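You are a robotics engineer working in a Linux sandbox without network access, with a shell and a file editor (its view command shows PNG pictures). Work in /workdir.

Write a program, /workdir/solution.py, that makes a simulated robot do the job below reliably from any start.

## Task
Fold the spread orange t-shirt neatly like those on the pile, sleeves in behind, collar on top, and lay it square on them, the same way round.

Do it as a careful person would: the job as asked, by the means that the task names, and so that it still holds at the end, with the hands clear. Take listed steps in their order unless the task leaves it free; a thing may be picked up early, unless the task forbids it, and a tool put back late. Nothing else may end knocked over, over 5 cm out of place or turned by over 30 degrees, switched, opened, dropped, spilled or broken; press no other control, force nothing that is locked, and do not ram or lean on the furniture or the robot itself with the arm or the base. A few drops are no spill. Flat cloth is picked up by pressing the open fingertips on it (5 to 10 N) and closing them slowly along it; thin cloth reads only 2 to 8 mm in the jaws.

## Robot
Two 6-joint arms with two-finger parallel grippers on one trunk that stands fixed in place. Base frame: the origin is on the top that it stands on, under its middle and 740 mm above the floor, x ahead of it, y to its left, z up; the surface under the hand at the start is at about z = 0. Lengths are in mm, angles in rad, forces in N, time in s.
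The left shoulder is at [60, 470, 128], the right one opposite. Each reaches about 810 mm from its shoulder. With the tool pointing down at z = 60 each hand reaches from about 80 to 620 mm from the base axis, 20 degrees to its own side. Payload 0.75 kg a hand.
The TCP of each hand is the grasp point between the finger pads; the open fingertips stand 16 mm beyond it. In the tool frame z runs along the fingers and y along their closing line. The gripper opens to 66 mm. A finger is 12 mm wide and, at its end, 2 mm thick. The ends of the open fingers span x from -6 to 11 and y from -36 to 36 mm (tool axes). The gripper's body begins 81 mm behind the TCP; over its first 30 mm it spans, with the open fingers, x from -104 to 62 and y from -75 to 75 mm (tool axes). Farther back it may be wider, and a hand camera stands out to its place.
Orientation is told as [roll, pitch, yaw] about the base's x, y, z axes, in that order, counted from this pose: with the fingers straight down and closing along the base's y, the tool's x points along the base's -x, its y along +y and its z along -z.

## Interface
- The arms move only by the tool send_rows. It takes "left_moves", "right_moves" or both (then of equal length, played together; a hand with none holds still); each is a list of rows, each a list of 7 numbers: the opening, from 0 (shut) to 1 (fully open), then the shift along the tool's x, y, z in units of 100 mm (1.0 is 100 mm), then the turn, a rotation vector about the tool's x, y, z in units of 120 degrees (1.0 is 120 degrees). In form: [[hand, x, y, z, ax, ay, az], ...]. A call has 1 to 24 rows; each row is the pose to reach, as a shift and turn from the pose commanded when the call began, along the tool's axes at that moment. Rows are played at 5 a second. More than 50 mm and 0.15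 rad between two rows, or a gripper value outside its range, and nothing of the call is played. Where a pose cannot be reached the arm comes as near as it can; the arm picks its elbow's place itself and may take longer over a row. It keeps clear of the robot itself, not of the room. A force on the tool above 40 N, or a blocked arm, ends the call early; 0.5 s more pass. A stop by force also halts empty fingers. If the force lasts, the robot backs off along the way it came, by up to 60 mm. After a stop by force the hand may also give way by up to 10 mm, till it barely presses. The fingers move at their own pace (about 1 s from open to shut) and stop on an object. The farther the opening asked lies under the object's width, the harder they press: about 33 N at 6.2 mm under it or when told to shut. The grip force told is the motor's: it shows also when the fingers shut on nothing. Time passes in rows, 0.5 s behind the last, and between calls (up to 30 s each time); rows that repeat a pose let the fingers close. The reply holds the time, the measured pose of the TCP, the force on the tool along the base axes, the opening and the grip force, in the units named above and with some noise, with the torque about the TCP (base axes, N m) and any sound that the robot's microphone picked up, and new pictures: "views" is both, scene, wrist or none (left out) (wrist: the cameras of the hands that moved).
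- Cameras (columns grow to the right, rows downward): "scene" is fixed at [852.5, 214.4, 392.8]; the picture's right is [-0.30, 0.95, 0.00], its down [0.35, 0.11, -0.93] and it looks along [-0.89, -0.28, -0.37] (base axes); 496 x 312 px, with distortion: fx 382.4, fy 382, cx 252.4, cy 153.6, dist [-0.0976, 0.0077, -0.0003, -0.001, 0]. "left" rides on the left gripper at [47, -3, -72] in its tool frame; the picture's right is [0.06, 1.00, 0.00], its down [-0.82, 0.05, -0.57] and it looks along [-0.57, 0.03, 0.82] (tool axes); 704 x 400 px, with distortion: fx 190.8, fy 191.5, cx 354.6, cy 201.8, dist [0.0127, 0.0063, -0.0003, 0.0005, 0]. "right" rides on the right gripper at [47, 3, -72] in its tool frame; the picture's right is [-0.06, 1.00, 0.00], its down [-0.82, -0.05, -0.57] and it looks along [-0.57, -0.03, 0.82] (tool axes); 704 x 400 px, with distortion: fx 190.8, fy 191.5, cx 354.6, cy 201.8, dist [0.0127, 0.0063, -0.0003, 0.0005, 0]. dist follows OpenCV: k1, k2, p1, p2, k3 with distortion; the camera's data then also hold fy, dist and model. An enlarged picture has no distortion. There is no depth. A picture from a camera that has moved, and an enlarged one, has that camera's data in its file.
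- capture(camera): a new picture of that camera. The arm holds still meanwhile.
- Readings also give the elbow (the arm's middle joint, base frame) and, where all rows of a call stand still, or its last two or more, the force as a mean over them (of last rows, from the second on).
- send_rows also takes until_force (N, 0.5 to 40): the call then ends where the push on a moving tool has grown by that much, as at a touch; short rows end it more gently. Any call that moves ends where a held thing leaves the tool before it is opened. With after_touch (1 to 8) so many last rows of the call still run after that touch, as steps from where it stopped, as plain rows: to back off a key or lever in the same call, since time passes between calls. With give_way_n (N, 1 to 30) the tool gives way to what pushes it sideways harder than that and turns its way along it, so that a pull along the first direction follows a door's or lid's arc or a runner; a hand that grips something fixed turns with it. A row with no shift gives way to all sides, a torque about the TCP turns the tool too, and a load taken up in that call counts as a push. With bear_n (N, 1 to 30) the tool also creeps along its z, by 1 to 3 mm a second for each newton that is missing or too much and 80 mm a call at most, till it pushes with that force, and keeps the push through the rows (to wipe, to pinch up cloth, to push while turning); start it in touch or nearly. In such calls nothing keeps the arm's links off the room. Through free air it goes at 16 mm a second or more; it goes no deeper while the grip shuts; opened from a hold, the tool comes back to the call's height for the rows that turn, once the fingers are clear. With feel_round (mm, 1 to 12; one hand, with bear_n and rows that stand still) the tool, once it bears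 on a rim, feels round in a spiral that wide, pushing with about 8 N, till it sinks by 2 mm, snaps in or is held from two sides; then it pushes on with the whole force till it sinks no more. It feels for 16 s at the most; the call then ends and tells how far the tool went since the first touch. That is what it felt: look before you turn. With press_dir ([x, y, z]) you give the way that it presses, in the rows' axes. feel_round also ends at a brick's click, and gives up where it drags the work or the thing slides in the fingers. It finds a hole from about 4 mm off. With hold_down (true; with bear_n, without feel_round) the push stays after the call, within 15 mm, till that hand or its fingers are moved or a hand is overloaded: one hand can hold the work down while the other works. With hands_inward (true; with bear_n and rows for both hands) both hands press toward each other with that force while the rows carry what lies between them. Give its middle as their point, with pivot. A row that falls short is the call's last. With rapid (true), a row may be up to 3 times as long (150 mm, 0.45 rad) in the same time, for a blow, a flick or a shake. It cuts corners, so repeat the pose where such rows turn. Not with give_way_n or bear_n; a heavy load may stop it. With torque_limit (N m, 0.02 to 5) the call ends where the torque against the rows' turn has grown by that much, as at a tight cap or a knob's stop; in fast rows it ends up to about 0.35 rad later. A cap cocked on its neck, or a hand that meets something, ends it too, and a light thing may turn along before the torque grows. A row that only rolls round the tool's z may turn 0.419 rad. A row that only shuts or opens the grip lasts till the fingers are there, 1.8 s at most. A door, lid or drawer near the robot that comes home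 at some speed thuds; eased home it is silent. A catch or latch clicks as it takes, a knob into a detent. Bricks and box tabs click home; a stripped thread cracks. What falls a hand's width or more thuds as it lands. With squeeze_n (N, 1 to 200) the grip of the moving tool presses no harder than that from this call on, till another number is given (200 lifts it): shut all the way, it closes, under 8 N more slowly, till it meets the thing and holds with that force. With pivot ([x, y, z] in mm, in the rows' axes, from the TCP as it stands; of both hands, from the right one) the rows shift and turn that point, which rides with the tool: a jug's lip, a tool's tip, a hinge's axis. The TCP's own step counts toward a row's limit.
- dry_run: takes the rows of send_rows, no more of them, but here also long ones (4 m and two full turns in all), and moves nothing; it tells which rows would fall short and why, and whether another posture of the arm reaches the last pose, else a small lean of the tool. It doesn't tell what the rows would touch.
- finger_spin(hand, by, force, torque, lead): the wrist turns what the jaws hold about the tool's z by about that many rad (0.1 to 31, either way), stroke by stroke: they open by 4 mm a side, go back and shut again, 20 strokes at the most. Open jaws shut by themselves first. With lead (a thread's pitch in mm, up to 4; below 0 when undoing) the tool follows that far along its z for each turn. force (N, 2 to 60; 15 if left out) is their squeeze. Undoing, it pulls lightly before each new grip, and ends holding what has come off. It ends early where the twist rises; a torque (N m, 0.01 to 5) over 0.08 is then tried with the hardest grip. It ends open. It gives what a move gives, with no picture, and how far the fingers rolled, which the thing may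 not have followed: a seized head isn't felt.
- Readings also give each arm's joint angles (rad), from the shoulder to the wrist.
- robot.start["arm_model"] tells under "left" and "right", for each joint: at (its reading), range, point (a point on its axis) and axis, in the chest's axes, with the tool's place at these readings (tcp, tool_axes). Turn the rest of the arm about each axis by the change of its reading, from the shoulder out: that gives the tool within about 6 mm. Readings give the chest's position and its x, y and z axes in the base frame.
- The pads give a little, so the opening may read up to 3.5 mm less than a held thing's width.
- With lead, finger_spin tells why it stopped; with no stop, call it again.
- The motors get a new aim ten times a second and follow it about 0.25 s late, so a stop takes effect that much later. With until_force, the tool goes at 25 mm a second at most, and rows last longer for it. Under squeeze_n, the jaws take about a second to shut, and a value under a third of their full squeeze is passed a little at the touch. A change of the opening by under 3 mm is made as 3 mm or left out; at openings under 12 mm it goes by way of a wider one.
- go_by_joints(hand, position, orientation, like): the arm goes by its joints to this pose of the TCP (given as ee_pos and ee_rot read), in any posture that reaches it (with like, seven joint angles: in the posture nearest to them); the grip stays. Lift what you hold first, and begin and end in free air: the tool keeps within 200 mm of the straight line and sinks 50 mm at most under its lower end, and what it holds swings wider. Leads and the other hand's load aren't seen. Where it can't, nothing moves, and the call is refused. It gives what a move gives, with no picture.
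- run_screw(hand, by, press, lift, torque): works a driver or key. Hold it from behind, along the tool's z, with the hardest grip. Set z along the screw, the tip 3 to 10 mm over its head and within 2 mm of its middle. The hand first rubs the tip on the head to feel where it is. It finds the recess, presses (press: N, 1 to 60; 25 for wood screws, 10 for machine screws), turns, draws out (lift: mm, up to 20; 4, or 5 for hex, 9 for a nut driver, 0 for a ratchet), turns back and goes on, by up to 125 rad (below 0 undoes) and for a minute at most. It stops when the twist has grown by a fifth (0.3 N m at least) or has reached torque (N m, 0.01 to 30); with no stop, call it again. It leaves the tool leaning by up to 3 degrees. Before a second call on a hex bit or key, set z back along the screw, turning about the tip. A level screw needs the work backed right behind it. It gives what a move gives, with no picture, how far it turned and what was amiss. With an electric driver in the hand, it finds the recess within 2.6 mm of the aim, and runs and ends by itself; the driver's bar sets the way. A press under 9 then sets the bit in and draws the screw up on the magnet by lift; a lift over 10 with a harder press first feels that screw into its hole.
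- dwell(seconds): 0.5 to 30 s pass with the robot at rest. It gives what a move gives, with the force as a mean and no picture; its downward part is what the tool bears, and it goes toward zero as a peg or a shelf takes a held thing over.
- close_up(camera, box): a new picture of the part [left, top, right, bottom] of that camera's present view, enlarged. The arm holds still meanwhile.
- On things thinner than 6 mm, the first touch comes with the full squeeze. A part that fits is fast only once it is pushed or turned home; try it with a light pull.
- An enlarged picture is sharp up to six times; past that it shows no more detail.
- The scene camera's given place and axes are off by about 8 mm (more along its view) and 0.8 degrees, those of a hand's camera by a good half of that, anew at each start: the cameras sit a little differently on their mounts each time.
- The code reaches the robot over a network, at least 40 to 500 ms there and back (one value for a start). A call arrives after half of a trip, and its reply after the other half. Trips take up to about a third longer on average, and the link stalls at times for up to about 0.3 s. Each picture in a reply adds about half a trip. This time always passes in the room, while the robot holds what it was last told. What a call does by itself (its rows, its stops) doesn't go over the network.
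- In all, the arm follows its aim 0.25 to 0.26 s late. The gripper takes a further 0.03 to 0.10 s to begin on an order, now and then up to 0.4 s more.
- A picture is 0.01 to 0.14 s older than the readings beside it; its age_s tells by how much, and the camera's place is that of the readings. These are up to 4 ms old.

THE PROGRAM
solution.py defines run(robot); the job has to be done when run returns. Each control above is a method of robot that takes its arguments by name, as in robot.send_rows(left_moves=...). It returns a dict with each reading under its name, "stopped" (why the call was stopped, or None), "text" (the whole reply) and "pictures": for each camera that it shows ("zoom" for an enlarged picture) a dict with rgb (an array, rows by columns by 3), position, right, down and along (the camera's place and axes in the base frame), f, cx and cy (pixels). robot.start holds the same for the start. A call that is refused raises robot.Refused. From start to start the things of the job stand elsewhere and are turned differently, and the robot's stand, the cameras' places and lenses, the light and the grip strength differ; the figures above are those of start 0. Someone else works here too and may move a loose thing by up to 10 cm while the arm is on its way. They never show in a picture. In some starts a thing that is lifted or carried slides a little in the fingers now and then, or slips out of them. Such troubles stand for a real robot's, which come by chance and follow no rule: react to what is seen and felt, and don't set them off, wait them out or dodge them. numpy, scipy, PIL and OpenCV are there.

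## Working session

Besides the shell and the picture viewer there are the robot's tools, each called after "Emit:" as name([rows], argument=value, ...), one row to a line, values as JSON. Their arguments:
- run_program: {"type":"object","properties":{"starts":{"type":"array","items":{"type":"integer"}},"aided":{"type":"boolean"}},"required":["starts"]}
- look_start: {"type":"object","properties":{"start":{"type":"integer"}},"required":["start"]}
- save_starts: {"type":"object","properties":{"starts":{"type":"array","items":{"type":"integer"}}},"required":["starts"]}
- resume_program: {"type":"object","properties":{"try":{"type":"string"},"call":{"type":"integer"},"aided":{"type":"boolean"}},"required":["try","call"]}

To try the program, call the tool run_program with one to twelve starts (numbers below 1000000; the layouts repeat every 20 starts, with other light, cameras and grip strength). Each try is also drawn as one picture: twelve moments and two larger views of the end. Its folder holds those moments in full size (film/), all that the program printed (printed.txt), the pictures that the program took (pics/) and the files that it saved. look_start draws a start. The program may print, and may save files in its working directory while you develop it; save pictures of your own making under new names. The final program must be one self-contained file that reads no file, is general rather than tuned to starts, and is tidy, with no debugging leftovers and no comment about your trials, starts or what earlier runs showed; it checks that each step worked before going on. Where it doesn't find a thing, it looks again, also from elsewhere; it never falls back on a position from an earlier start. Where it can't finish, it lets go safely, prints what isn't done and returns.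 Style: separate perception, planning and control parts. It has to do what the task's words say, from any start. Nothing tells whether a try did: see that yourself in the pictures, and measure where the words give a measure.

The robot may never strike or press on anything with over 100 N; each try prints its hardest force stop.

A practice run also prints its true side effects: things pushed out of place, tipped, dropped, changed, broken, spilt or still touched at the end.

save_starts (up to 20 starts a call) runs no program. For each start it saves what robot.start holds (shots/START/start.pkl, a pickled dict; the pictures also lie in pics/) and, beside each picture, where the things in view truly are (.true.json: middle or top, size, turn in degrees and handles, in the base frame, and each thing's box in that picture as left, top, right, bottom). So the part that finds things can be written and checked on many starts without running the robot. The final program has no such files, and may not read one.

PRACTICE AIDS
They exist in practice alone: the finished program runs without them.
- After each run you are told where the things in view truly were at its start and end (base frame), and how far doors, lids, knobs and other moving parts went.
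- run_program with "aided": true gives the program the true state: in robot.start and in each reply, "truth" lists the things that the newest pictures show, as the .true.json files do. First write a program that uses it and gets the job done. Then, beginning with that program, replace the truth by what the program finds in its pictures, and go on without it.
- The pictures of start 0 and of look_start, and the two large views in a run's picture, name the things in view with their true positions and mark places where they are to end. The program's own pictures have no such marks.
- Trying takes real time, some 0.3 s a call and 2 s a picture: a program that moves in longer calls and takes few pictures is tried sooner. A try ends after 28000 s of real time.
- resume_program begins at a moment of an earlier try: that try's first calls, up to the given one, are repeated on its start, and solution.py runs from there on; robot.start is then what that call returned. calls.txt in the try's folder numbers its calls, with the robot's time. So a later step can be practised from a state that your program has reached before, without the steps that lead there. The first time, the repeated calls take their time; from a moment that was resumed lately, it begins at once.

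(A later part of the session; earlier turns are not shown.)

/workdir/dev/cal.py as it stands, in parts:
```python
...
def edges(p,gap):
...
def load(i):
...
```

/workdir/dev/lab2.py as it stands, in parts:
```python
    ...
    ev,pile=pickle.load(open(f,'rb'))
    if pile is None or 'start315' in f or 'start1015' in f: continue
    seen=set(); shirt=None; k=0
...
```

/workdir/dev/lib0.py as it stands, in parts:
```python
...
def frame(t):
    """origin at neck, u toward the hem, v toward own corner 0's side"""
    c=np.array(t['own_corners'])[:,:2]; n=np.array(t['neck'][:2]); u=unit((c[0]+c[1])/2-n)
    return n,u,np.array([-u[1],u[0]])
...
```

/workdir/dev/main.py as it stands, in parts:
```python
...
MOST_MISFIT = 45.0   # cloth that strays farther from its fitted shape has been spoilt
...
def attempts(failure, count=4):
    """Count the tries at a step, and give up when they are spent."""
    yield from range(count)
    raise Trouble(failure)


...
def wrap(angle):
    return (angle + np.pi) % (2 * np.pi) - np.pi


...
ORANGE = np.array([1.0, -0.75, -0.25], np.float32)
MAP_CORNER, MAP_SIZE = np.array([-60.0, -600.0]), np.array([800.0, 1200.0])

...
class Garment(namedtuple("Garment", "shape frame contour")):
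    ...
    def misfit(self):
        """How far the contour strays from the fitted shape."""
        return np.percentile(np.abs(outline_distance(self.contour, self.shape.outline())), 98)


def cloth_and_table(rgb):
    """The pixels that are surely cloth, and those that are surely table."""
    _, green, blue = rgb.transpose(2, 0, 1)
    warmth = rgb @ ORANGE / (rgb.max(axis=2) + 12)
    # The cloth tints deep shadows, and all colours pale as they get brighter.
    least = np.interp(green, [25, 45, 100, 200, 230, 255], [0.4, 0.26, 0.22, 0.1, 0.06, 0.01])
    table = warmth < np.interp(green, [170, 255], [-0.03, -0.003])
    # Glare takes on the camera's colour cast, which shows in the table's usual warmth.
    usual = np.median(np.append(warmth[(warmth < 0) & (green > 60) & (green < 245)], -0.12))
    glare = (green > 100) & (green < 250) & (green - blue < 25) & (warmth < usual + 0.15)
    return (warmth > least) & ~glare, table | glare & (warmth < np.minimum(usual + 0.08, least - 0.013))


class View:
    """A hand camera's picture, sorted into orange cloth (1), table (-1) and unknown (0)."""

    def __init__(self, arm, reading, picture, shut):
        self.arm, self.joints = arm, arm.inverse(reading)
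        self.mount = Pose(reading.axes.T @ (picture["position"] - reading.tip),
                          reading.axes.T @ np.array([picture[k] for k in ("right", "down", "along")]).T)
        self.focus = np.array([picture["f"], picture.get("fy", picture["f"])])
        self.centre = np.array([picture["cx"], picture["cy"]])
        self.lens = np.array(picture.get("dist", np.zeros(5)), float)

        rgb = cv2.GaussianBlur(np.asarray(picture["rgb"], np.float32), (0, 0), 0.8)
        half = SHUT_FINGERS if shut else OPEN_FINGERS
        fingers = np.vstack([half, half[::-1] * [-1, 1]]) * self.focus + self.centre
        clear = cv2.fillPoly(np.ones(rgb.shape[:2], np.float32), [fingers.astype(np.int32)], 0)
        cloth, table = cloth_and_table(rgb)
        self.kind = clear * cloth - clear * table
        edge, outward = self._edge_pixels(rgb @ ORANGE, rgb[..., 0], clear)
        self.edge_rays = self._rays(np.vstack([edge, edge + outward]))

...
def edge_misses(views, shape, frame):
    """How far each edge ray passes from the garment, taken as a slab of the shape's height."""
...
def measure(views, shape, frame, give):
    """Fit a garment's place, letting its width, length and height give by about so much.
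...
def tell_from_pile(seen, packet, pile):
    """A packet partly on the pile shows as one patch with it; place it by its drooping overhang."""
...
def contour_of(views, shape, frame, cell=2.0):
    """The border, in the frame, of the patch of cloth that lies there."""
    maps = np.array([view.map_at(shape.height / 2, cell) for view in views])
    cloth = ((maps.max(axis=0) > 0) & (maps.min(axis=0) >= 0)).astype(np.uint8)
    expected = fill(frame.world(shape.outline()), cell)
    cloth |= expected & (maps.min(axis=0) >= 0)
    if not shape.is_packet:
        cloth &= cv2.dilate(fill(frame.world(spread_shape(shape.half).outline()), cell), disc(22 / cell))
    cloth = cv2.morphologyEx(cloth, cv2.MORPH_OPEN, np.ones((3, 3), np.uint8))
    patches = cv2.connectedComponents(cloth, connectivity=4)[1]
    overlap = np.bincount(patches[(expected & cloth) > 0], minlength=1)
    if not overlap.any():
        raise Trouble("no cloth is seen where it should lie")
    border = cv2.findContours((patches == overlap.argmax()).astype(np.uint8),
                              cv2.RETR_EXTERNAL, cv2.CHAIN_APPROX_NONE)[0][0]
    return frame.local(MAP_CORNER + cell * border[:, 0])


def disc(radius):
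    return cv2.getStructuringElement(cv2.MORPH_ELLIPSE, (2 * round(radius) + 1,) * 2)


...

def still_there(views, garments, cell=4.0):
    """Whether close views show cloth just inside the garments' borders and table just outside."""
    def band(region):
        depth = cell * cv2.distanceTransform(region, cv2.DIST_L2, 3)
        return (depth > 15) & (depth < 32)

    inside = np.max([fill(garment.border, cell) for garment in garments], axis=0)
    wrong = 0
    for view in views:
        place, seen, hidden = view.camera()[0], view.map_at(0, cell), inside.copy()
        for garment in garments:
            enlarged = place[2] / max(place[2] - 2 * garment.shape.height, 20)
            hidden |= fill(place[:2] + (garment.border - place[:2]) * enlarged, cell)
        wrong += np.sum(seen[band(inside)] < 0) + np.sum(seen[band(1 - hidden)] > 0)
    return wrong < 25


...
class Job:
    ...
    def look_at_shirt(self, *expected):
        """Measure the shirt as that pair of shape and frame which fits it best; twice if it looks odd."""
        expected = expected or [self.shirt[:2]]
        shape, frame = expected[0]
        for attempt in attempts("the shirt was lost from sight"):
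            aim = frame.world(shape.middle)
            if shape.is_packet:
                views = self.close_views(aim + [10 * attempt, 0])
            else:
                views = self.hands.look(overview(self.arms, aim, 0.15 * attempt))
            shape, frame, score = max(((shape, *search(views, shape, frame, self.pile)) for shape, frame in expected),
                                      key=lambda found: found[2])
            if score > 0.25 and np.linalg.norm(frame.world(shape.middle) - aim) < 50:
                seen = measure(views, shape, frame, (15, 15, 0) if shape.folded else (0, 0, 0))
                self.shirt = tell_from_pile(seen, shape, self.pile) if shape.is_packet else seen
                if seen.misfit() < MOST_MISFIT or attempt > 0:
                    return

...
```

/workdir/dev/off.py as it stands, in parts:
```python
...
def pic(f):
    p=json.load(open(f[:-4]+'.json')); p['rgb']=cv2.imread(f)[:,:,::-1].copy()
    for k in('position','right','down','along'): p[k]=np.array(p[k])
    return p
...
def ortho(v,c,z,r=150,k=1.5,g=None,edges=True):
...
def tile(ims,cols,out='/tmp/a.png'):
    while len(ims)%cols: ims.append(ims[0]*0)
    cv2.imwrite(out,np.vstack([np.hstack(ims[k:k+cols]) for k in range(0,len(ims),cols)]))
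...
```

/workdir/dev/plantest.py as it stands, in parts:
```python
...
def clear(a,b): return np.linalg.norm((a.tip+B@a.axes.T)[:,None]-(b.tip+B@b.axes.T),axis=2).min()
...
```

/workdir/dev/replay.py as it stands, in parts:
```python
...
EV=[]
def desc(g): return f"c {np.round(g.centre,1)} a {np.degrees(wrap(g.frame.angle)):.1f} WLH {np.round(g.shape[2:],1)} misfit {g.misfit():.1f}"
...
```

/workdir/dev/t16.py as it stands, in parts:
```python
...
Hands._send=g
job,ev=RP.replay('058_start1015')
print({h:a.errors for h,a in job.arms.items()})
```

```bash
cd /workdir/dev; python3 - <<'E'
import pickle,numpy as np,collections
np.set_printoptions(linewidth=220,suppress=True)
L=pickle.load(open('/tmp/labb0.pkl','rb'))+pickle.load(open('/tmp/labb1.pkl','rb'))
O=np.array([1,-.75,-.25])
def cls(rgb,u):
    rgb=rgb.astype(float); _,g,b=rgb.transpose(2,0,1); w=rgb@O/(rgb.max(2)+12)
    least=np.interp(g,[25,45,100,200,230,255],[.4,.26,.22,.1,.06,.01])
    glare=(g>100)&(g<250)&(g-b<25)&(w<u+.15)
    return (w>least)&~glare, rgb@O, g, b
for name,f in (('now',lambda c,o,g,b:c),('d25',lambda c,o,g,b:c&~((g>=250)&(g-b<25))),('o8',lambda c,o,g,b:c&(o>8)),('o12',lambda c,o,g,b:c&(o>12)),('o16',lambda c,o,g,b:c&(o>16))):
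    rows=[];lost=[]
    for fn,rgb,lab,u in L:
        a=cls(rgb,u); c=f(*a); m=c&(lab<0)
        if m.sum()>6: rows.append((int(m.sum()),fn[14:-4].replace('/pics',''),np.median(rgb[m],0).astype(int).tolist()))
        if (lab>0).sum()>100: lost.append(1-c[lab>0].mean())
    print(name,len(rows),'lost pct',np.percentile(lost,[50,90,99,99.9]).round(2)); 
    if name in('now','d25','o12'): print(*sorted(rows)[::-1][:14],sep='\n')
E
cut -c1-100 ../runs/071_start679288/calls.txt | sed -n 54,76p
```

```text
now 105 lost pct [0.   0.03 0.16 0.77]
(3075, '053_start324/033_right', [248, 185, 141])
(2942, '057_start1008/019_right', [254, 220, 178])
(2827, '054_start500/019_right', [248, 199, 162])
(2672, '069_start3009/028_right', [254, 197, 149])
(2660, '053_start324/019_right', [252, 191, 148])
(1942, '053_start324/061_right', [254, 201, 150])
(1563, '067_start2019/050_right', [253, 214, 173])
(1393, '054_start500/081_right', [252, 185, 137])
(1359, '069_start3009/084_right', [228, 165, 118])
(1352, '057_start506/076_right', [240, 191, 150])
(1338, '067_start2009/079_right', [254, 194, 137])
(1322, '067_start2009/085_right', [253, 187, 132])
(1319, '053_start324/100_right', [253, 181, 130])
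(1303, '053_start324/094_right', [254, 183, 132])
d25 67 lost pct [0.   0.04 0.26 0.81]
(3075, '053_start324/033_right', [248, 185, 141])
(2942, '057_start1008/019_right', [254, 220, 178])
(2827, '054_start500/019_right', [248, 199, 162])
(2672, '069_start3009/028_right', [254, 197, 149])
(2660, '053_start324/019_right', [252, 191, 148])
(1942, '053_start324/061_right', [254, 201, 150])
(1497, '067_start2019/050_right', [253, 213, 172])
(1387, '054_start500/081_right', [252, 185, 137])
(1359, '069_start3009/084_right', [228, 165, 118])
(1352, '057_start506/076_right', [240, 191, 150])
(1319, '053_start324/100_right', [253, 181, 130])
(1316, '067_start2009/079_right', [254, 193, 136])
(1308, '067_start2009/085_right', [253, 187, 131])
(1300, '053_start324/094_right', [254, 183, 132])
o8 68 lost pct [0.   0.04 0.31 0.87]
o12 67 lost pct [0.   0.05 0.47 0.91]
(3075, '053_start324/033_right', [248, 185, 141])
(2942, '057_start1008/019_right', [254, 220, 178])
(2827, '054_start500/019_right', [248, 199, 162])
(2672, '069_start3009/028_right', [254, 197, 149])
(2660, '053_start324/019_right', [252, 191, 148])
(1942, '053_start324/061_right', [254, 201, 150])
(1458, '067_start2019/050_right', [253, 212, 170])
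(1387, '054_start500/081_right', [252, 185, 137])
(1359, '069_start3009/084_right', [228, 165, 118])
(1352, '057_start506/076_right', [240, 191, 150])
(1319, '053_start324/100_right', [253, 181, 130])
(1307, '067_start2009/079_right', [254, 193, 136])
(1305, '067_start2009/085_right', [253, 187, 131])
(1300, '053_start324/094_right', [254, 183, 132])
o16 67 lost pct [0.   0.06 0.61 0.96]
54 149.1 s send_rows
55 152.8 s send_rows
56 156.5 s send_rows
57 160.2 s send_rows
58 164.0 s send_rows
59 165.5 s send_rows
60 168.7 s send_rows
61 170.6 s send_rows
62 171.6 s send_rows
63 174.2 s send_rows
64 177.9 s send_rows
65 181.6 s send_rows
66 185.3 s send_rows
67 189.1 s send_rows
68 190.6 s send_rows
69 193.8 s send_rows
70 195.3 s send_rows
71 196.7 s send_rows
72 200.7 s send_rows
73 203.1 s send_rows
74 205.8 s send_rows
75 209.5 s send_rows
76 212.9 s send_rows
```

```bash
cd /workdir/dev; python3 - <<'E'
import pickle,numpy as np,collections
np.set_printoptions(linewidth=220,suppress=True)
L=pickle.load(open('/tmp/labb0.pkl','rb'))+pickle.load(open('/tmp/labb1.pkl','rb'))
O=np.array([1,-.75,-.25])
def cls(rgb,u):
    rgb=rgb.astype(float); _,g,b=rgb.transpose(2,0,1); w=rgb@O/(rgb.max(2)+12)
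    least=np.interp(g,[25,45,100,200,230,255],[.4,.26,.22,.1,.06,.01])
    glare=(g>100)&(g<250)&(g-b<25)&(w<u+.15)
    return (w>least)&~glare, rgb@O, g, b
for name,f in (('now',lambda c,o,g,b:c),('o7',lambda c,o,g,b:c&(o>7)),('o9',lambda c,o,g,b:c&(o>9))):
    rows=[]
    for fn,rgb,lab,u in L:
        a=cls(rgb,u); c=f(*a); m=c&(lab<0)
        if m.sum()>3 and np.median(a[1][m])<35: rows.append((int(m.sum()),fn[14:-4].replace('/pics',''),np.median(rgb[m],0).astype(int).tolist()))
    print(name,len(rows)); print(*sorted(rows)[::-1][:22],sep='\n')
E
```

```text
now 69
(250, '071_start568107/072_right', [254, 253, 237])
(237, '071_start568107/096_right', [254, 255, 238])
(211, '071_start568107/091_right', [255, 255, 239])
(196, '033_start107/002_right', [254, 252, 242])
(174, '071_start568107/088_right', [254, 254, 237])
(138, '069_start3005/068_right', [254, 252, 241])
(114, '071_start568107/074_right', [254, 255, 238])
(110, '067_start2019/002_left', [254, 254, 239])
(82, '071_start568107/008_right', [254, 251, 235])
(71, '071_start568107/057_right', [255, 255, 239])
(71, '071_start568107/054_right', [254, 254, 236])
(67, '058_start1037/005_right', [255, 255, 243])
(67, '057_start1008/073_right', [254, 236, 204])
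(61, '048_start7/005_right', [255, 251, 243])
(44, '070_start913401/008_right', [255, 250, 244])
(42, '054_start408/005_left', [255, 255, 242])
(40, '071_start234563/005_left', [254, 253, 238])
(38, '071_start568107/071_right', [254, 252, 235])
(29, '054_start408/035_left', [255, 255, 243])
(29, '044_start203/004_left', [94, 65, 49])
(27, '071_start568107/097_right', [253, 252, 234])
(27, '070_start3016/002_left', [255, 255, 241])
o7 21
(63, '057_start1008/073_right', [254, 235, 203])
(29, '071_start568107/008_right', [254, 250, 234])
(29, '044_start203/004_left', [94, 65, 49])
(27, '053_start314/066_right', [238, 210, 186])
(24, '071_start25193/004_left', [73, 45, 34])
(23, '067_start2019/004_left', [93, 67, 54])
(17, '048_start8/004_left', [85, 60, 47])
(16, '058_start1030/004_left', [99, 70, 55])
(9, '071_start902831/004_left', [100, 72, 59])
(9, '067_start2006/002_right', [106, 81, 61])
(8, '071_start568107/071_right', [253, 250, 233])
(8, '033_start104/004_left', [87, 61, 48])
(7, '069_start3005/004_left', [70, 48, 40])
(7, '069_start2006/002_right', [107, 83, 62])
(6, '039_start66/004_right', [119, 88, 70])
(5, '067_start2005/004_left', [84, 62, 52])
(5, '054_start410/004_left', [191, 143, 113])
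(5, '054_start401/072_right', [253, 251, 227])
(4, '057_start1008/020_right', [217, 190, 158])
(4, '054_start402/004_left', [74, 52, 43])
(4, '034_start26/002_right', [68, 49, 41])
o9 18
(59, '057_start1008/073_right', [254, 234, 202])
(29, '044_start203/004_left', [94, 65, 49])
(27, '053_start314/066_right', [238, 210, 186])
(24, '071_start25193/004_left', [73, 45, 34])
(23, '067_start2019/004_left', [93, 67, 54])
(17, '048_start8/004_left', [85, 60, 47])
(16, '058_start1030/004_left', [99, 70, 55])
(9, '071_start902831/004_left', [100, 72, 59])
(9, '067_start2006/002_right', [106, 81, 61])
(8, '033_start104/004_left', [87, 61, 48])
(7, '069_start3005/004_left', [70, 48, 40])
(7, '069_start2006/002_right', [107, 83, 62])
(6, '039_start66/004_right', [119, 88, 70])
(5, '067_start2005/004_left', [84, 62, 52])
(5, '054_start410/004_left', [191, 143, 113])
(4, '057_start1008/020_right', [217, 190, 158])
(4, '054_start402/004_left', [74, 52, 43])
(4, '034_start26/002_right', [68, 49, 41])
```

```bash
cd /workdir/dev; python3 - <<'E'
s=open('main.py').read()
def rep(a,b):
    global s
    assert s.count(a)==1,a
    s=s.replace(a,b)
rep('''    """A hand camera's picture, sorted into orange cloth (1), table (-1) and unknown (0)."""''',
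    '''    """A hand camera's picture, sorted into orange cloth (1), PALE, table (-1) and unknown (0)."""''')
rep('''MAP_CORNER, MAP_SIZE =''','''PALE = 0.6  # the kind of a nearly white pixel, which may be sunlit cloth or glare
MAP_CORNER, MAP_SIZE =''')
rep('''def cloth_and_table(rgb):
    """The pixels that are surely cloth, and those that are surely table."""
    _, green, blue = rgb.transpose(2, 0, 1)
    warmth = rgb @ ORANGE / (rgb.max(axis=2) + 12)
''','''def pixel_kinds(rgb):
    """Sort the pixels into orange cloth (1), perhaps cloth (PALE), table (-1) and unknown (0)."""
    _, green, blue = rgb.transpose(2, 0, 1)
    orange = rgb @ ORANGE
    warmth = orange / (rgb.max(axis=2) + 12)
''')
rep('''    return (warmth > least) & ~glare, table | glare & (warmth < np.minimum(usual + 0.08, least - 0.013))
''','''    table |= glare & (warmth < np.minimum(usual + 0.08, least - 0.013))
    cloth = (warmth > least) & ~glare
    return np.select([table, cloth & (orange > 9), cloth], [-1, 1, PALE]).astype(np.float32)
''')
rep('''    """A hand camera's picture, sorted into orange cloth (1), PALE, table (-1) and unknown (0)."""''',
    '''    """A hand camera's picture: the kind of each pixel, and the rays to the cloth's edges."""''')
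rep('''        cloth, table = cloth_and_table(rgb)
        self.kind = clear * cloth - clear * table
''','''        self.kind = clear * pixel_kinds(rgb)
''')
rep("cloth = ((maps.max(axis=0) > 0) & (maps.min(axis=0) >= 0))","cloth = ((maps.max(axis=0) == 1) & (maps.min(axis=0) >= 0))")
rep("np.sum(seen[band(1 - hidden)] > 0)","np.sum(seen[band(1 - hidden)] == 1)")
rep('''        shape, frame = expected[0]
        for attempt in attempts("the shirt was lost from sight"):''','''        shape, frame = expected[0]
        misfits = []
        for attempt in attempts("the shirt was lost from sight"):''')
rep('''                self.shirt = tell_from_pile(seen, shape, self.pile) if shape.is_packet else seen
                if seen.misfit() < MOST_MISFIT or attempt > 0:
''','''                misfits.append(seen.misfit())
                if misfits[-1] == min(misfits):
                    self.shirt = tell_from_pile(seen, shape, self.pile) if shape.is_packet else seen
                if misfits[-1] < MOST_MISFIT or len(misfits) > 1:
''')
open('main.py','w').write(s)
E
cat > reg2.py <<'E'
import replay as RP; from replay import *
import main_068 as OLD
RP.VERB=False
for f in sys.argv[1:]:
    ev,pile=pickle.load(open(f,'rb')); name=f[8:-4]; out=[]
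    if pile is None or 'start315' in f or '058_start1015' in f: continue
    k=0
    for n,vs,a,r in ev:
        if n not in('measure','still_there'): continue
        P=[pic(x[0]) for x in vs]
        V=[View(arm,rd,p,shut) for (fn,arm,rd,shut),p in zip(vs,P)]; W=[OLD.View(arm,rd,p,shut) for (fn,arm,rd,shut),p in zip(vs,P)]; tag=name+' '+vs[-1][0][-13:-4]
        if n=='measure':
            k+=1; res=[]
            for M,X in((OLD,W),(main,V)):
                q=M.measure(X,*a); res.append((*q.centre,np.degrees(wrap(q.frame.angle)),*q.shape[2:],q.misfit(),np.minimum(M.edge_misses(X,q.shape,q.frame)**2,100).sum()))
            out.append((n,tag,k,np.array(res)))
        else: out.append((n,tag,k,(OLD.still_there(W,*a),main.still_there(V,*a))))
        RP.EV.clear()
    pickle.dump(out,open(f'/tmp/rg/{name}.pkl','wb'))
E
mkdir -p /tmp/rg; export OMP_NUM_THREADS=1 OPENBLAS_NUM_THREADS=1
ls -r /tmp/ds/*.pkl | xargs -P 2 -n 6 python3 reg2.py; ls /tmp/rg | wc -l
```

```text
142
```

```bash
cd /workdir/dev; cat > reg3.py <<'E'
import pickle,glob,numpy as np
np.set_printoptions(precision=1,suppress=True,linewidth=220)
st=np.zeros(3,int); M=[]; ways=[]
for f in sorted(glob.glob('/tmp/rg/*.pkl')):
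    o=pickle.load(open(f,'rb')); first=[x[3] for x in o if x[0]=='measure'][:2]
    if len(first)==2:
        s=1 if abs(first[0][0,2])>90 else -1; ways.append((*(s*(first[0][:,7]-first[1][:,7])).round(),f[8:]))
    for n,tag,k,r in o:
        if n=='still_there': st+=[1,not r[0],not r[1]]; continue
        if k<=2 and abs(r[0,2])>90: continue
        M.append(r[:,6])
        if np.abs(r[0,:5]-r[1,:5]).max()>4 or r[1,6]>27: print(tag,r[0,:7],r[1,:7])
print(st,len(M),np.percentile(M,[50,90,99,100],axis=0).T); print(sorted(ways,key=lambda w:w[1])[:5])
E
python3 reg3.py
```

```text
057_start1001 091_right [ 431.  -286.3    7.5  200.   197.7   54.    33. ] [ 431.  -286.3    7.5  200.   197.7   54.    32.9]
069_start3009 014_right [ 445.4 -292.     2.2  181.6  220.3   27.3   79.7] [ 445.4 -292.     2.2  181.6  220.3   27.3   79.7]
071_start568107 092_right [429.3  -4.5   3.1 265.8 218.8  23.  133.3] [430.  -41.9   4.1 190.2 215.9  23.    7.8]
071_start568107 097_right [452.3   3.6   2.6 277.7 264.6  23.  137.4] [431.8 -10.6   0.6 252.3 219.5  23.   57.7]
[651  24  19] 1136 [[  8.7  15.6  23.3 137.4]
 [  8.6  15.5  22.6  79.7]]
[(np.float64(1449.0), np.float64(1449.0), '033_start102.pkl'), (np.float64(1861.0), np.float64(1861.0), '054_start401.pkl'), (np.float64(1877.0), np.float64(1877.0), '058_start1037.pkl'), (np.float64(1937.0), np.float64(1937.0), '057_start410.pkl'), (np.float64(1944.0), np.float64(1944.0), '054_start408.pkl')]
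```

```bash
cd /workdir/dev; diff main.py main_068.py | head -60; cat > t31.py <<'E'
import replay as RP; from replay import *
RP.VERB=False
ev,pile=pickle.load(open(f'/tmp/ds/{sys.argv[1]}.pkl','rb'))
n,vs,a,r=[e for e in ev if e[0]=='measure'][int(sys.argv[2])]
V=[View(arm,rd,pic(fn),shut) for fn,arm,rd,shut in vs]
g=main.measure(V,*a); print(desc(g)); ims=[]; R,K=300,.75
for v,x in zip(V,vs):
    v.name=x[0][-13:]
    im=ortho(v,g.centre,g.shape.height/2,R,K,g)
    cv2.polylines(im,[np.rint((R+g.centre-g.border)[:,::-1]*K).astype(np.int32)],True,(0,200,0),1); ims.append(im)
for v in V:
    k=np.full_like(v.rgb,128); k[v.kind==1]=(255,120,0); k[(v.kind>0)&(v.kind<1)]=(255,230,180); k[v.kind<0]=(0,160,200); v.rgb=k
    ims.append(ortho(v,g.centre,g.shape.height/2,R,K,g,edges=False))
tile(ims,len(V))
E
python3 t31.py 069_start3009 0; python3 t31.py 069_start3009 1
```

```text
160d159
< PALE = 0.6  # the kind of a nearly white pixel, which may be sunlit cloth or glare
225,226c224,225
< def pixel_kinds(rgb):
<     """Sort the pixels into orange cloth (1), perhaps cloth (PALE), table (-1) and unknown (0)."""
---
> def cloth_and_table(rgb):
>     """The pixels that are surely cloth, and those that are surely table."""
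228,229c227
<     orange = rgb @ ORANGE
<     warmth = orange / (rgb.max(axis=2) + 12)
---
>     warmth = rgb @ ORANGE / (rgb.max(axis=2) + 12)
236,238c234
<     table |= glare & (warmth < np.minimum(usual + 0.08, least - 0.013))
<     cloth = (warmth > least) & ~glare
<     return np.select([table, cloth & (orange > 9), cloth], [-1, 1, PALE]).astype(np.float32)
---
>     return (warmth > least) & ~glare, table | glare & (warmth < np.minimum(usual + 0.08, least - 0.013))
242c238
<     """A hand camera's picture: the kind of each pixel, and the rays to the cloth's edges."""
---
>     """A hand camera's picture, sorted into orange cloth (1), table (-1) and unknown (0)."""
256c252,253
<         self.kind = clear * pixel_kinds(rgb)
---
>         cloth, table = cloth_and_table(rgb)
>         self.kind = clear * cloth - clear * table
442c439
<     cloth = ((maps.max(axis=0) == 1) & (maps.min(axis=0) >= 0)).astype(np.uint8)
---
>     cloth = ((maps.max(axis=0) > 0) & (maps.min(axis=0) >= 0)).astype(np.uint8)
480c477
<         wrong += np.sum(seen[band(inside)] < 0) + np.sum(seen[band(1 - hidden)] == 1)
---
>         wrong += np.sum(seen[band(inside)] < 0) + np.sum(seen[band(1 - hidden)] > 0)
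918d914
<         misfits = []
929,932c925,926
<                 misfits.append(seen.misfit())
<                 if misfits[-1] == min(misfits):
<                     self.shirt = tell_from_pile(seen, shape, self.pile) if shape.is_packet else seen
<                 if misfits[-1] < MOST_MISFIT or len(misfits) > 1:
---
>                 self.shirt = tell_from_pile(seen, shape, self.pile) if shape.is_packet else seen
>                 if seen.misfit() < MOST_MISFIT or attempt > 0:
c [ 455.6 -291.4] a -177.6 WLH [180.3 220.3  28.5] misfit 76.6
c [ 445.4 -292. ] a 2.2 WLH [181.6 220.3  27.3] misfit 79.7
```

View /tmp/a.png

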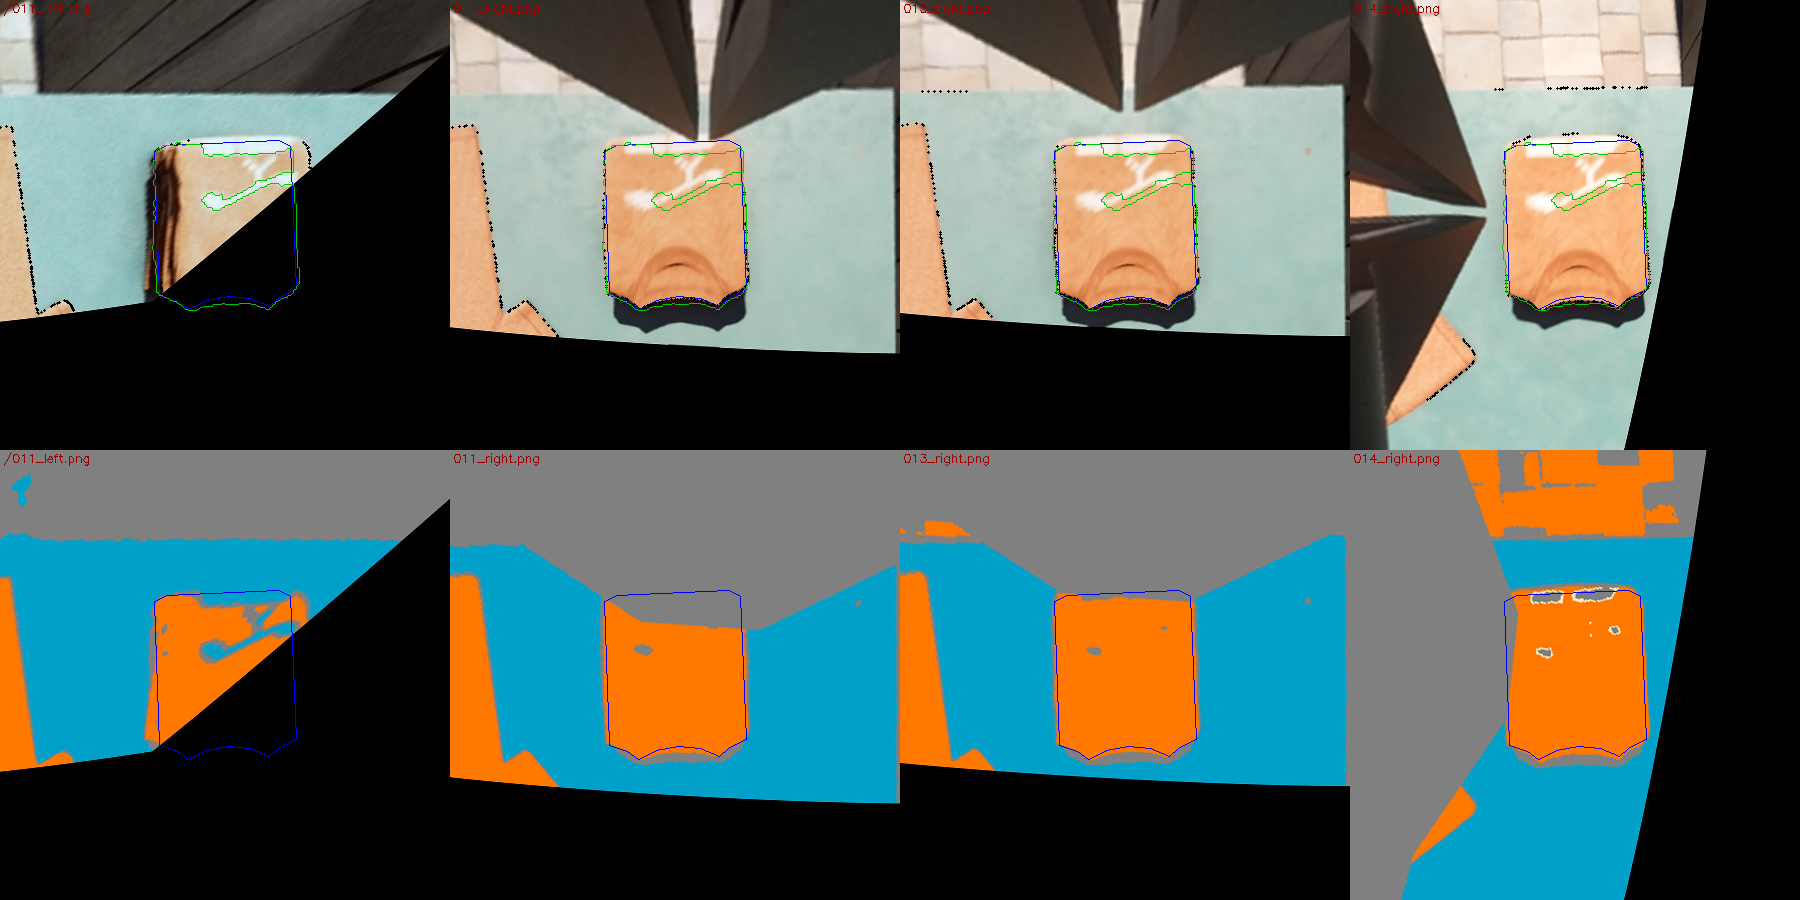

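```bash
cd /workdir/dev; python3 - <<'E'
s=open('main.py').read()
a='''    cloth |= expected & (maps.min(axis=0) >= 0)
'''
assert s.count(a)==1
s=s.replace(a,a+'''    # A white print can look like the table; closing mends the notches that it cuts.
    cloth |= expected & cv2.morphologyEx(cloth, cv2.MORPH_CLOSE, disc(14 / cell))
''')
open('main.py','w').write(s)
E
rm /tmp/rg/*; export OMP_NUM_THREADS=1 OPENBLAS_NUM_THREADS=1
ls -r /tmp/ds/*.pkl | xargs -P 2 -n 6 python3 reg2.py; ls /tmp/rg | wc -l; python3 reg3.py
```

```text
142
057_start1001 091_right [ 431.  -286.3    7.5  200.   197.7   54.    33. ] [ 431.  -286.3    7.5  200.   197.7   54.    32.9]
071_start568107 092_right [429.3  -4.5   3.1 265.8 218.8  23.  133.3] [429.9 -41.9   4.1 190.2 215.7  23.    8. ]
071_start568107 097_right [452.3   3.6   2.6 277.7 264.6  23.  137.4] [431.7 -10.1   0.6 253.4 219.3  23.   39.6]
071_start568107 100_right [432.3 -42.9   3.1 186.4 219.5  23.    7.5] [429.7 -18.    2.5 236.9 217.5  23.   44.9]
[651  24  19] 1136 [[  8.7  15.6  23.3 137.4]
 [  8.4  15.5  22.6  44.9]]
[(np.float64(1449.0), np.float64(1449.0), '033_start102.pkl'), (np.float64(1861.0), np.float64(1861.0), '054_start401.pkl'), (np.float64(1877.0), np.float64(1877.0), '058_start1037.pkl'), (np.float64(1937.0), np.float64(1937.0), '057_start410.pkl'), (np.float64(1944.0), np.float64(1944.0), '054_start408.pkl')]
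```

```bash
cd /workdir/dev; python3 - <<'E'
s=open('main.py').read()
a='''    cloth |= expected & (maps.min(axis=0) >= 0)
    # A white print can look like the table; closing mends the notches that it cuts.
    cloth |= expected & cv2.morphologyEx(cloth, cv2.MORPH_CLOSE, disc(14 / cell))
'''
assert s.count(a)==1
s=s.replace(a,'''    # A white print can look like the table; closing mends the notches that it cuts.
    mended = cv2.morphologyEx(cloth, cv2.MORPH_CLOSE, disc(14 / cell))
    cloth |= expected & (mended | (maps.min(axis=0) >= 0))
''')
open('main.py','w').write(s)
E
rm /tmp/rg/*; export OMP_NUM_THREADS=1 OPENBLAS_NUM_THREADS=1
ls -r /tmp/ds/*.pkl | xargs -P 2 -n 6 python3 reg2.py; ls /tmp/rg | wc -l; python3 reg3.py
```

```text
142
057_start1001 091_right [ 431.  -286.3    7.5  200.   197.7   54.    33. ] [ 431.  -286.3    7.5  200.   197.7   54.    32.9]
071_start568107 092_right [429.3  -4.5   3.1 265.8 218.8  23.  133.3] [430.  -41.9   4.1 190.2 215.9  23.    7.8]
071_start568107 097_right [452.3   3.6   2.6 277.7 264.6  23.  137.4] [431.8 -10.6   0.6 252.3 219.5  23.   57.7]
[651  24  19] 1136 [[  8.7  15.6  23.3 137.4]
 [  8.6  15.5  22.4  57.7]]
[(np.float64(1449.0), np.float64(1449.0), '033_start102.pkl'), (np.float64(1877.0), np.float64(1877.0), '058_start1037.pkl'), (np.float64(1937.0), np.float64(1937.0), '057_start410.pkl'), (np.float64(1944.0), np.float64(1944.0), '054_start408.pkl'), (np.float64(1861.0), np.float64(1962.0), '054_start401.pkl')]
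```

```bash
cd /workdir; grep -n "mended" dev/main.py; cp dev/main.py solution.py; cp dev/main.py dev/main_072.py; python3 -c "import solution" && echo ok; ls runs | tail -3; awk 'length>120' solution.py | wc -l
```

```text
445:    mended = cv2.morphologyEx(cloth, cv2.MORPH_CLOSE, disc(14 / cell))
446:    cloth |= expected & (mended | (maps.min(axis=0) >= 0))
ok
071_start780469
071_start891650
071_start902831
0
```

Emit:
run_program(starts=[568107,147555,258736,369917,471098,582279,693460,704646,815827,926005,37183,48361])

```text
start 568107: the program ran to its end; ended at 215 s after 86 calls; force stops 0; side effects: none; picture: runs/072_start568107/film.png
truly, at the start (base frame, mm): orange t-shirt middle [333.0, 154.0, 2.0], its own corners (two of the hem, then the upper outer ends) [[542.0, 348.0, 2.0], [583.0, 17.0, 2.0], [250.0, -110.0, 3.0], [188.0, 391.0, 3.0]], the middle of its top edge [132.0, 130.0, 2.0], 100% lying open; folded orange t-shirt middle [437.0, -297.0, 31.0], turned 91.0 degrees; folded orange t-shirt middle [439.0, -300.0, 10.0], turned 89.0 degrees
truly, at the end (base frame, mm): orange t-shirt middle [443.0, -298.0, 53.0], its own corners (two of the hem, then the upper outer ends) [[347.0, -352.0, 46.0], [333.0, -261.0, 51.0], [423.0, -323.0, 52.0], [448.0, -303.0, 46.0]], the middle of its top edge [341.0, -309.0, 57.0], 27% lying open; folded orange t-shirt middle [437.0, -297.0, 31.0], turned 91.0 degrees; folded orange t-shirt middle [439.0, -300.0, 10.0], turned 89.0 degrees
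The shirt lies folded on the pile.

start 147555: the program ran to its end; ended at 235 s after 86 calls; force stops 0; side effects: none; picture: runs/072_start147555/film.png
truly, at the start (base frame, mm): orange t-shirt middle [353.0, 155.0, 2.0], its own corners (two of the hem, then the upper outer ends) [[564.0, 347.0, 2.0], [602.0, 17.0, 2.0], [268.0, -109.0, 3.0], [210.0, 393.0, 3.0]], the middle of its top edge [151.0, 132.0, 2.0], 100% lying open; folded orange t-shirt middle [437.0, -297.0, 31.0], turned 91.0 degrees; folded orange t-shirt middle [439.0, -300.0, 10.0], turned 89.0 degrees
truly, at the end (base frame, mm): orange t-shirt middle [447.0, -299.0, 53.0], its own corners (two of the hem, then the upper outer ends) [[349.0, -338.0, 50.0], [343.0, -257.0, 52.0], [432.0, -335.0, 52.0], [426.0, -265.0, 49.0]], the middle of its top edge [345.0, -299.0, 53.0], 28% lying open; folded orange t-shirt middle [437.0, -298.0, 31.0], turned 91.0 degrees; folded orange t-shirt middle [439.0, -300.0, 10.0], turned 89.0 degrees
The shirt lies folded on the pile.

start 258736: the program ran to its end; ended at 226 s after 89 calls; force stops 0; side effects: none; picture: runs/072_start258736/film.png
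truly, at the start (base frame, mm): orange t-shirt middle [352.0, 106.0, 2.0], its own corners (two of the hem, then the upper outer ends) [[584.0, 272.0, 2.0], [583.0, -61.0, 2.0], [237.0, -146.0, 3.0], [237.0, 359.0, 3.0]], the middle of its top edge [149.0, 106.0, 2.0], 100% lying open; folded orange t-shirt middle [437.0, -297.0, 31.0], turned 91.0 degrees; folded orange t-shirt middle [439.0, -300.0, 10.0], turned 89.0 degrees
truly, at the end (base frame, mm): orange t-shirt middle [449.0, -296.0, 53.0], its own corners (two of the hem, then the upper outer ends) [[350.0, -346.0, 43.0], [336.0, -266.0, 51.0], [429.0, -327.0, 57.0], [463.0, -269.0, 46.0]], the middle of its top edge [349.0, -306.0, 56.0], 27% lying open; folded orange t-shirt middle [437.0, -297.0, 31.0], turned 91.0 degrees; folded orange t-shirt middle [439.0, -300.0, 10.0], turned 89.0 degrees
The shirt lies folded on the pile.

start 369917: the program ran to its end; ended at 244 s after 90 calls; force stops 0; side effects: none; picture: runs/072_start369917/film.png
truly, at the start (base frame, mm): orange t-shirt middle [362.0, 118.0, 2.0], its own corners (two of the hem, then the upper outer ends) [[609.0, 259.0, 2.0], [575.0, -72.0, 2.0], [222.0, -122.0, 3.0], [274.0, 380.0, 3.0]], the middle of its top edge [160.0, 138.0, 2.0], 100% lying open; folded orange t-shirt middle [437.0, -297.0, 31.0], turned 91.0 degrees; folded orange t-shirt middle [439.0, -300.0, 10.0], turned 89.0 degrees
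truly, at the end (base frame, mm): orange t-shirt middle [445.0, -302.0, 53.0], its own corners (two of the hem, then the upper outer ends) [[339.0, -348.0, 49.0], [333.0, -261.0, 57.0], [431.0, -322.0, 51.0], [441.0, -298.0, 46.0]], the middle of its top edge [343.0, -306.0, 54.0], 27% lying open; folded orange t-shirt middle [437.0, -300.0, 31.0], turned 91.0 degrees; folded orange t-shirt middle [439.0, -301.0, 10.0], turned 89.0 degrees
The shirt lies folded on the pile.

start 471098: the program ran to its end; ended at 242 s after 86 calls; force stops 0; side effects: none; picture: runs/072_start471098/film.png
truly, at the start (base frame, mm): orange t-shirt middle [374.0, 144.0, 2.0], its own corners (two of the hem, then the upper outer ends) [[609.0, 306.0, 2.0], [602.0, -27.0, 2.0], [254.0, -106.0, 3.0], [264.0, 399.0, 3.0]], the middle of its top edge [171.0, 148.0, 2.0], 100% lying open; folded orange t-shirt middle [437.0, -297.0, 31.0], turned 91.0 degrees; folded orange t-shirt middle [439.0, -300.0, 10.0], turned 89.0 degrees
truly, at the end (base frame, mm): orange t-shirt middle [451.0, -300.0, 53.0], its own corners (two of the hem, then the upper outer ends) [[340.0, -320.0, 55.0], [348.0, -271.0, 56.0], [439.0, -306.0, 51.0], [442.0, -277.0, 50.0]], the middle of its top edge [352.0, -302.0, 59.0], 26% lying open; folded orange t-shirt middle [437.0, -297.0, 31.0], turned 91.0 degrees; folded orange t-shirt middle [439.0, -300.0, 10.0], turned 89.0 degrees
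The shirt lies folded on the pile.

start 582279: the program ran to its end; ended at 235 s after 90 calls; force stops 0; side effects: none; picture: runs/072_start582279/film.png
truly, at the start (base frame, mm): orange t-shirt middle [363.0, 143.0, 2.0], its own corners (two of the hem, then the upper outer ends) [[578.0, 331.0, 2.0], [609.0, -1.0, 2.0], [272.0, -118.0, 3.0], [225.0, 384.0, 3.0]], the middle of its top edge [161.0, 125.0, 2.0], 100% lying open; folded orange t-shirt middle [437.0, -297.0, 31.0], turned 91.0 degrees; folded orange t-shirt middle [439.0, -300.0, 10.0], turned 89.0 degrees
truly, at the end (base frame, mm): orange t-shirt middle [443.0, -298.0, 52.0], its own corners (two of the hem, then the upper outer ends) [[336.0, -351.0, 54.0], [338.0, -262.0, 52.0], [428.0, -321.0, 57.0], [463.0, -321.0, 47.0]], the middle of its top edge [341.0, -302.0, 50.0], 28% lying open; folded orange t-shirt middle [437.0, -297.0, 31.0], turned 91.0 degrees; folded orange t-shirt middle [439.0, -300.0, 10.0], turned 89.0 degrees
The shirt lies folded on the pile.

start 693460: the program ran to its end; ended at 226 s after 85 calls; force stops 0; side effects: none; picture: runs/072_start693460/film.png
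truly, at the start (base frame, mm): orange t-shirt middle [374.0, 69.0, 2.0], its own corners (two of the hem, then the upper outer ends) [[608.0, 232.0, 2.0], [603.0, -101.0, 2.0], [255.0, -181.0, 3.0], [263.0, 323.0, 3.0]], the middle of its top edge [171.0, 72.0, 2.0], 100% lying open; folded orange t-shirt middle [437.0, -347.0, 31.0], turned 91.0 degrees; folded orange t-shirt middle [439.0, -350.0, 10.0], turned 89.0 degrees
truly, at the end (base frame, mm): orange t-shirt middle [448.0, -351.0, 53.0], its own corners (two of the hem, then the upper outer ends) [[344.0, -384.0, 58.0], [340.0, -308.0, 52.0], [437.0, -382.0, 57.0], [456.0, -372.0, 46.0]], the middle of its top edge [348.0, -359.0, 58.0], 27% lying open; folded orange t-shirt middle [437.0, -351.0, 31.0], turned 91.0 degrees; folded orange t-shirt middle [439.0, -351.0, 10.0], turned 89.0 degrees
The shirt lies folded on the pile.

start 704646: the program ran to its end; ended at 221 s after 89 calls; force stops 0; side effects: none; picture: runs/072_start704646/film.png
truly, at the start (base frame, mm): orange t-shirt middle [390.0, 55.0, 2.0], its own corners (two of the hem, then the upper outer ends) [[623.0, 219.0, 2.0], [619.0, -114.0, 2.0], [272.0, -196.0, 3.0], [278.0, 309.0, 3.0]], the middle of its top edge [187.0, 58.0, 2.0], 100% lying open; folded orange t-shirt middle [437.0, -347.0, 31.0], turned 91.0 degrees; folded orange t-shirt middle [439.0, -350.0, 10.0], turned 89.0 degrees
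truly, at the end (base frame, mm): orange t-shirt middle [449.0, -345.0, 53.0], its own corners (two of the hem, then the upper outer ends) [[342.0, -399.0, 51.0], [345.0, -326.0, 57.0], [438.0, -372.0, 53.0], [453.0, -360.0, 46.0]], the middle of its top edge [350.0, -355.0, 57.0], 28% lying open; folded orange t-shirt middle [437.0, -349.0, 31.0], turned 91.0 degrees; folded orange t-shirt middle [439.0, -350.0, 10.0], turned 89.0 degrees
The shirt lies folded on the pile.

start 815827: the program ran to its end; ended at 241 s after 91 calls; force stops 0; side effects: none; picture: runs/072_start815827/film.png
truly, at the start (base frame, mm): orange t-shirt middle [333.0, 154.0, 2.0], its own corners (two of the hem, then the upper outer ends) [[542.0, 348.0, 2.0], [583.0, 17.0, 2.0], [250.0, -110.0, 3.0], [188.0, 391.0, 3.0]], the middle of its top edge [132.0, 130.0, 2.0], 100% lying open; folded orange t-shirt middle [437.0, -297.0, 31.0], turned 91.0 degrees; folded orange t-shirt middle [439.0, -300.0, 10.0], turned 89.0 degrees
truly, at the end (base frame, mm): orange t-shirt middle [452.0, -296.0, 53.0], its own corners (two of the hem, then the upper outer ends) [[350.0, -330.0, 52.0], [345.0, -255.0, 53.0], [433.0, -317.0, 51.0], [440.0, -298.0, 46.0]], the middle of its top edge [351.0, -290.0, 58.0], 27% lying open; folded orange t-shirt middle [437.0, -299.0, 31.0], turned 91.0 degrees
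The shirt lies folded on the pile.

start 926005: the program ran to its end; ended at 259 s after 91 calls; force stops 0; side effects: none; picture: runs/072_start926005/film.png
truly, at the start (base frame, mm): orange t-shirt middle [352.0, 139.0, 2.0], its own corners (two of the hem, then the upper outer ends) [[577.0, 314.0, 2.0], [590.0, -18.0, 2.0], [247.0, -118.0, 3.0], [227.0, 386.0, 3.0]], the middle of its top edge [149.0, 131.0, 2.0], 100% lying open; folded orange t-shirt middle [437.0, -297.0, 31.0], turned 91.0 degrees; folded orange t-shirt middle [439.0, -300.0, 10.0], turned 89.0 degrees
truly, at the end (base frame, mm): orange t-shirt middle [445.0, -302.0, 53.0], its own corners (two of the hem, then the upper outer ends) [[344.0, -336.0, 50.0], [340.0, -262.0, 52.0], [435.0, -346.0, 55.0], [444.0, -275.0, 46.0]], the middle of its top edge [341.0, -302.0, 52.0], 28% lying open; folded orange t-shirt middle [437.0, -297.0, 31.0], turned 91.0 degrees; folded orange t-shirt middle [439.0, -300.0, 10.0], turned 89.0 degrees
The shirt lies folded on the pile.

start 37183: the program ran to its end; ended at 208 s after 85 calls; force stops 0; side effects: none; picture: runs/072_start37183/film.png
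truly, at the start (base frame, mm): orange t-shirt middle [341.0, 117.0, 2.0], its own corners (two of the hem, then the upper outer ends) [[577.0, 278.0, 2.0], [568.0, -55.0, 2.0], [219.0, -132.0, 3.0], [233.0, 372.0, 3.0]], the middle of its top edge [138.0, 122.0, 2.0], 100% lying open; folded orange t-shirt middle [437.0, -297.0, 31.0], turned 91.0 degrees; folded orange t-shirt middle [439.0, -300.0, 10.0], turned 89.0 degrees
truly, at the end (base frame, mm): orange t-shirt middle [446.0, -301.0, 52.0], its own corners (two of the hem, then the upper outer ends) [[345.0, -340.0, 58.0], [338.0, -258.0, 52.0], [433.0, -329.0, 52.0], [439.0, -284.0, 46.0]], the middle of its top edge [346.0, -304.0, 58.0], 27% lying open; folded orange t-shirt middle [437.0, -300.0, 31.0], turned 91.0 degrees; folded orange t-shirt middle [439.0, -300.0, 10.0], turned 89.0 degrees
The shirt lies folded on the pile.

start 48361: the program ran to its end; ended at 229 s after 85 calls; force stops 0; side effects: none; picture: runs/072_start48361/film.png
truly, at the start (base frame, mm): orange t-shirt middle [364.0, 116.0, 2.0], its own corners (two of the hem, then the upper outer ends) [[574.0, 309.0, 2.0], [613.0, -22.0, 2.0], [280.0, -147.0, 3.0], [220.0, 354.0, 3.0]], the middle of its top edge [163.0, 93.0, 2.0], 100% lying open; folded orange t-shirt middle [437.0, -297.0, 31.0], turned 91.0 degrees; folded orange t-shirt middle [439.0, -300.0, 10.0], turned 89.0 degrees
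truly, at the end (base frame, mm): orange t-shirt middle [451.0, -298.0, 53.0], its own corners (two of the hem, then the upper outer ends) [[343.0, -332.0, 50.0], [342.0, -253.0, 52.0], [440.0, -328.0, 59.0], [480.0, -314.0, 47.0]], the middle of its top edge [351.0, -296.0, 58.0], 27% lying open; folded orange t-shirt middle [437.0, -297.0, 31.0], turned 91.0 degrees; folded orange t-shirt middle [439.0, -300.0, 10.0], turned 89.0 degrees
The shirt lies folded on the pile.
```

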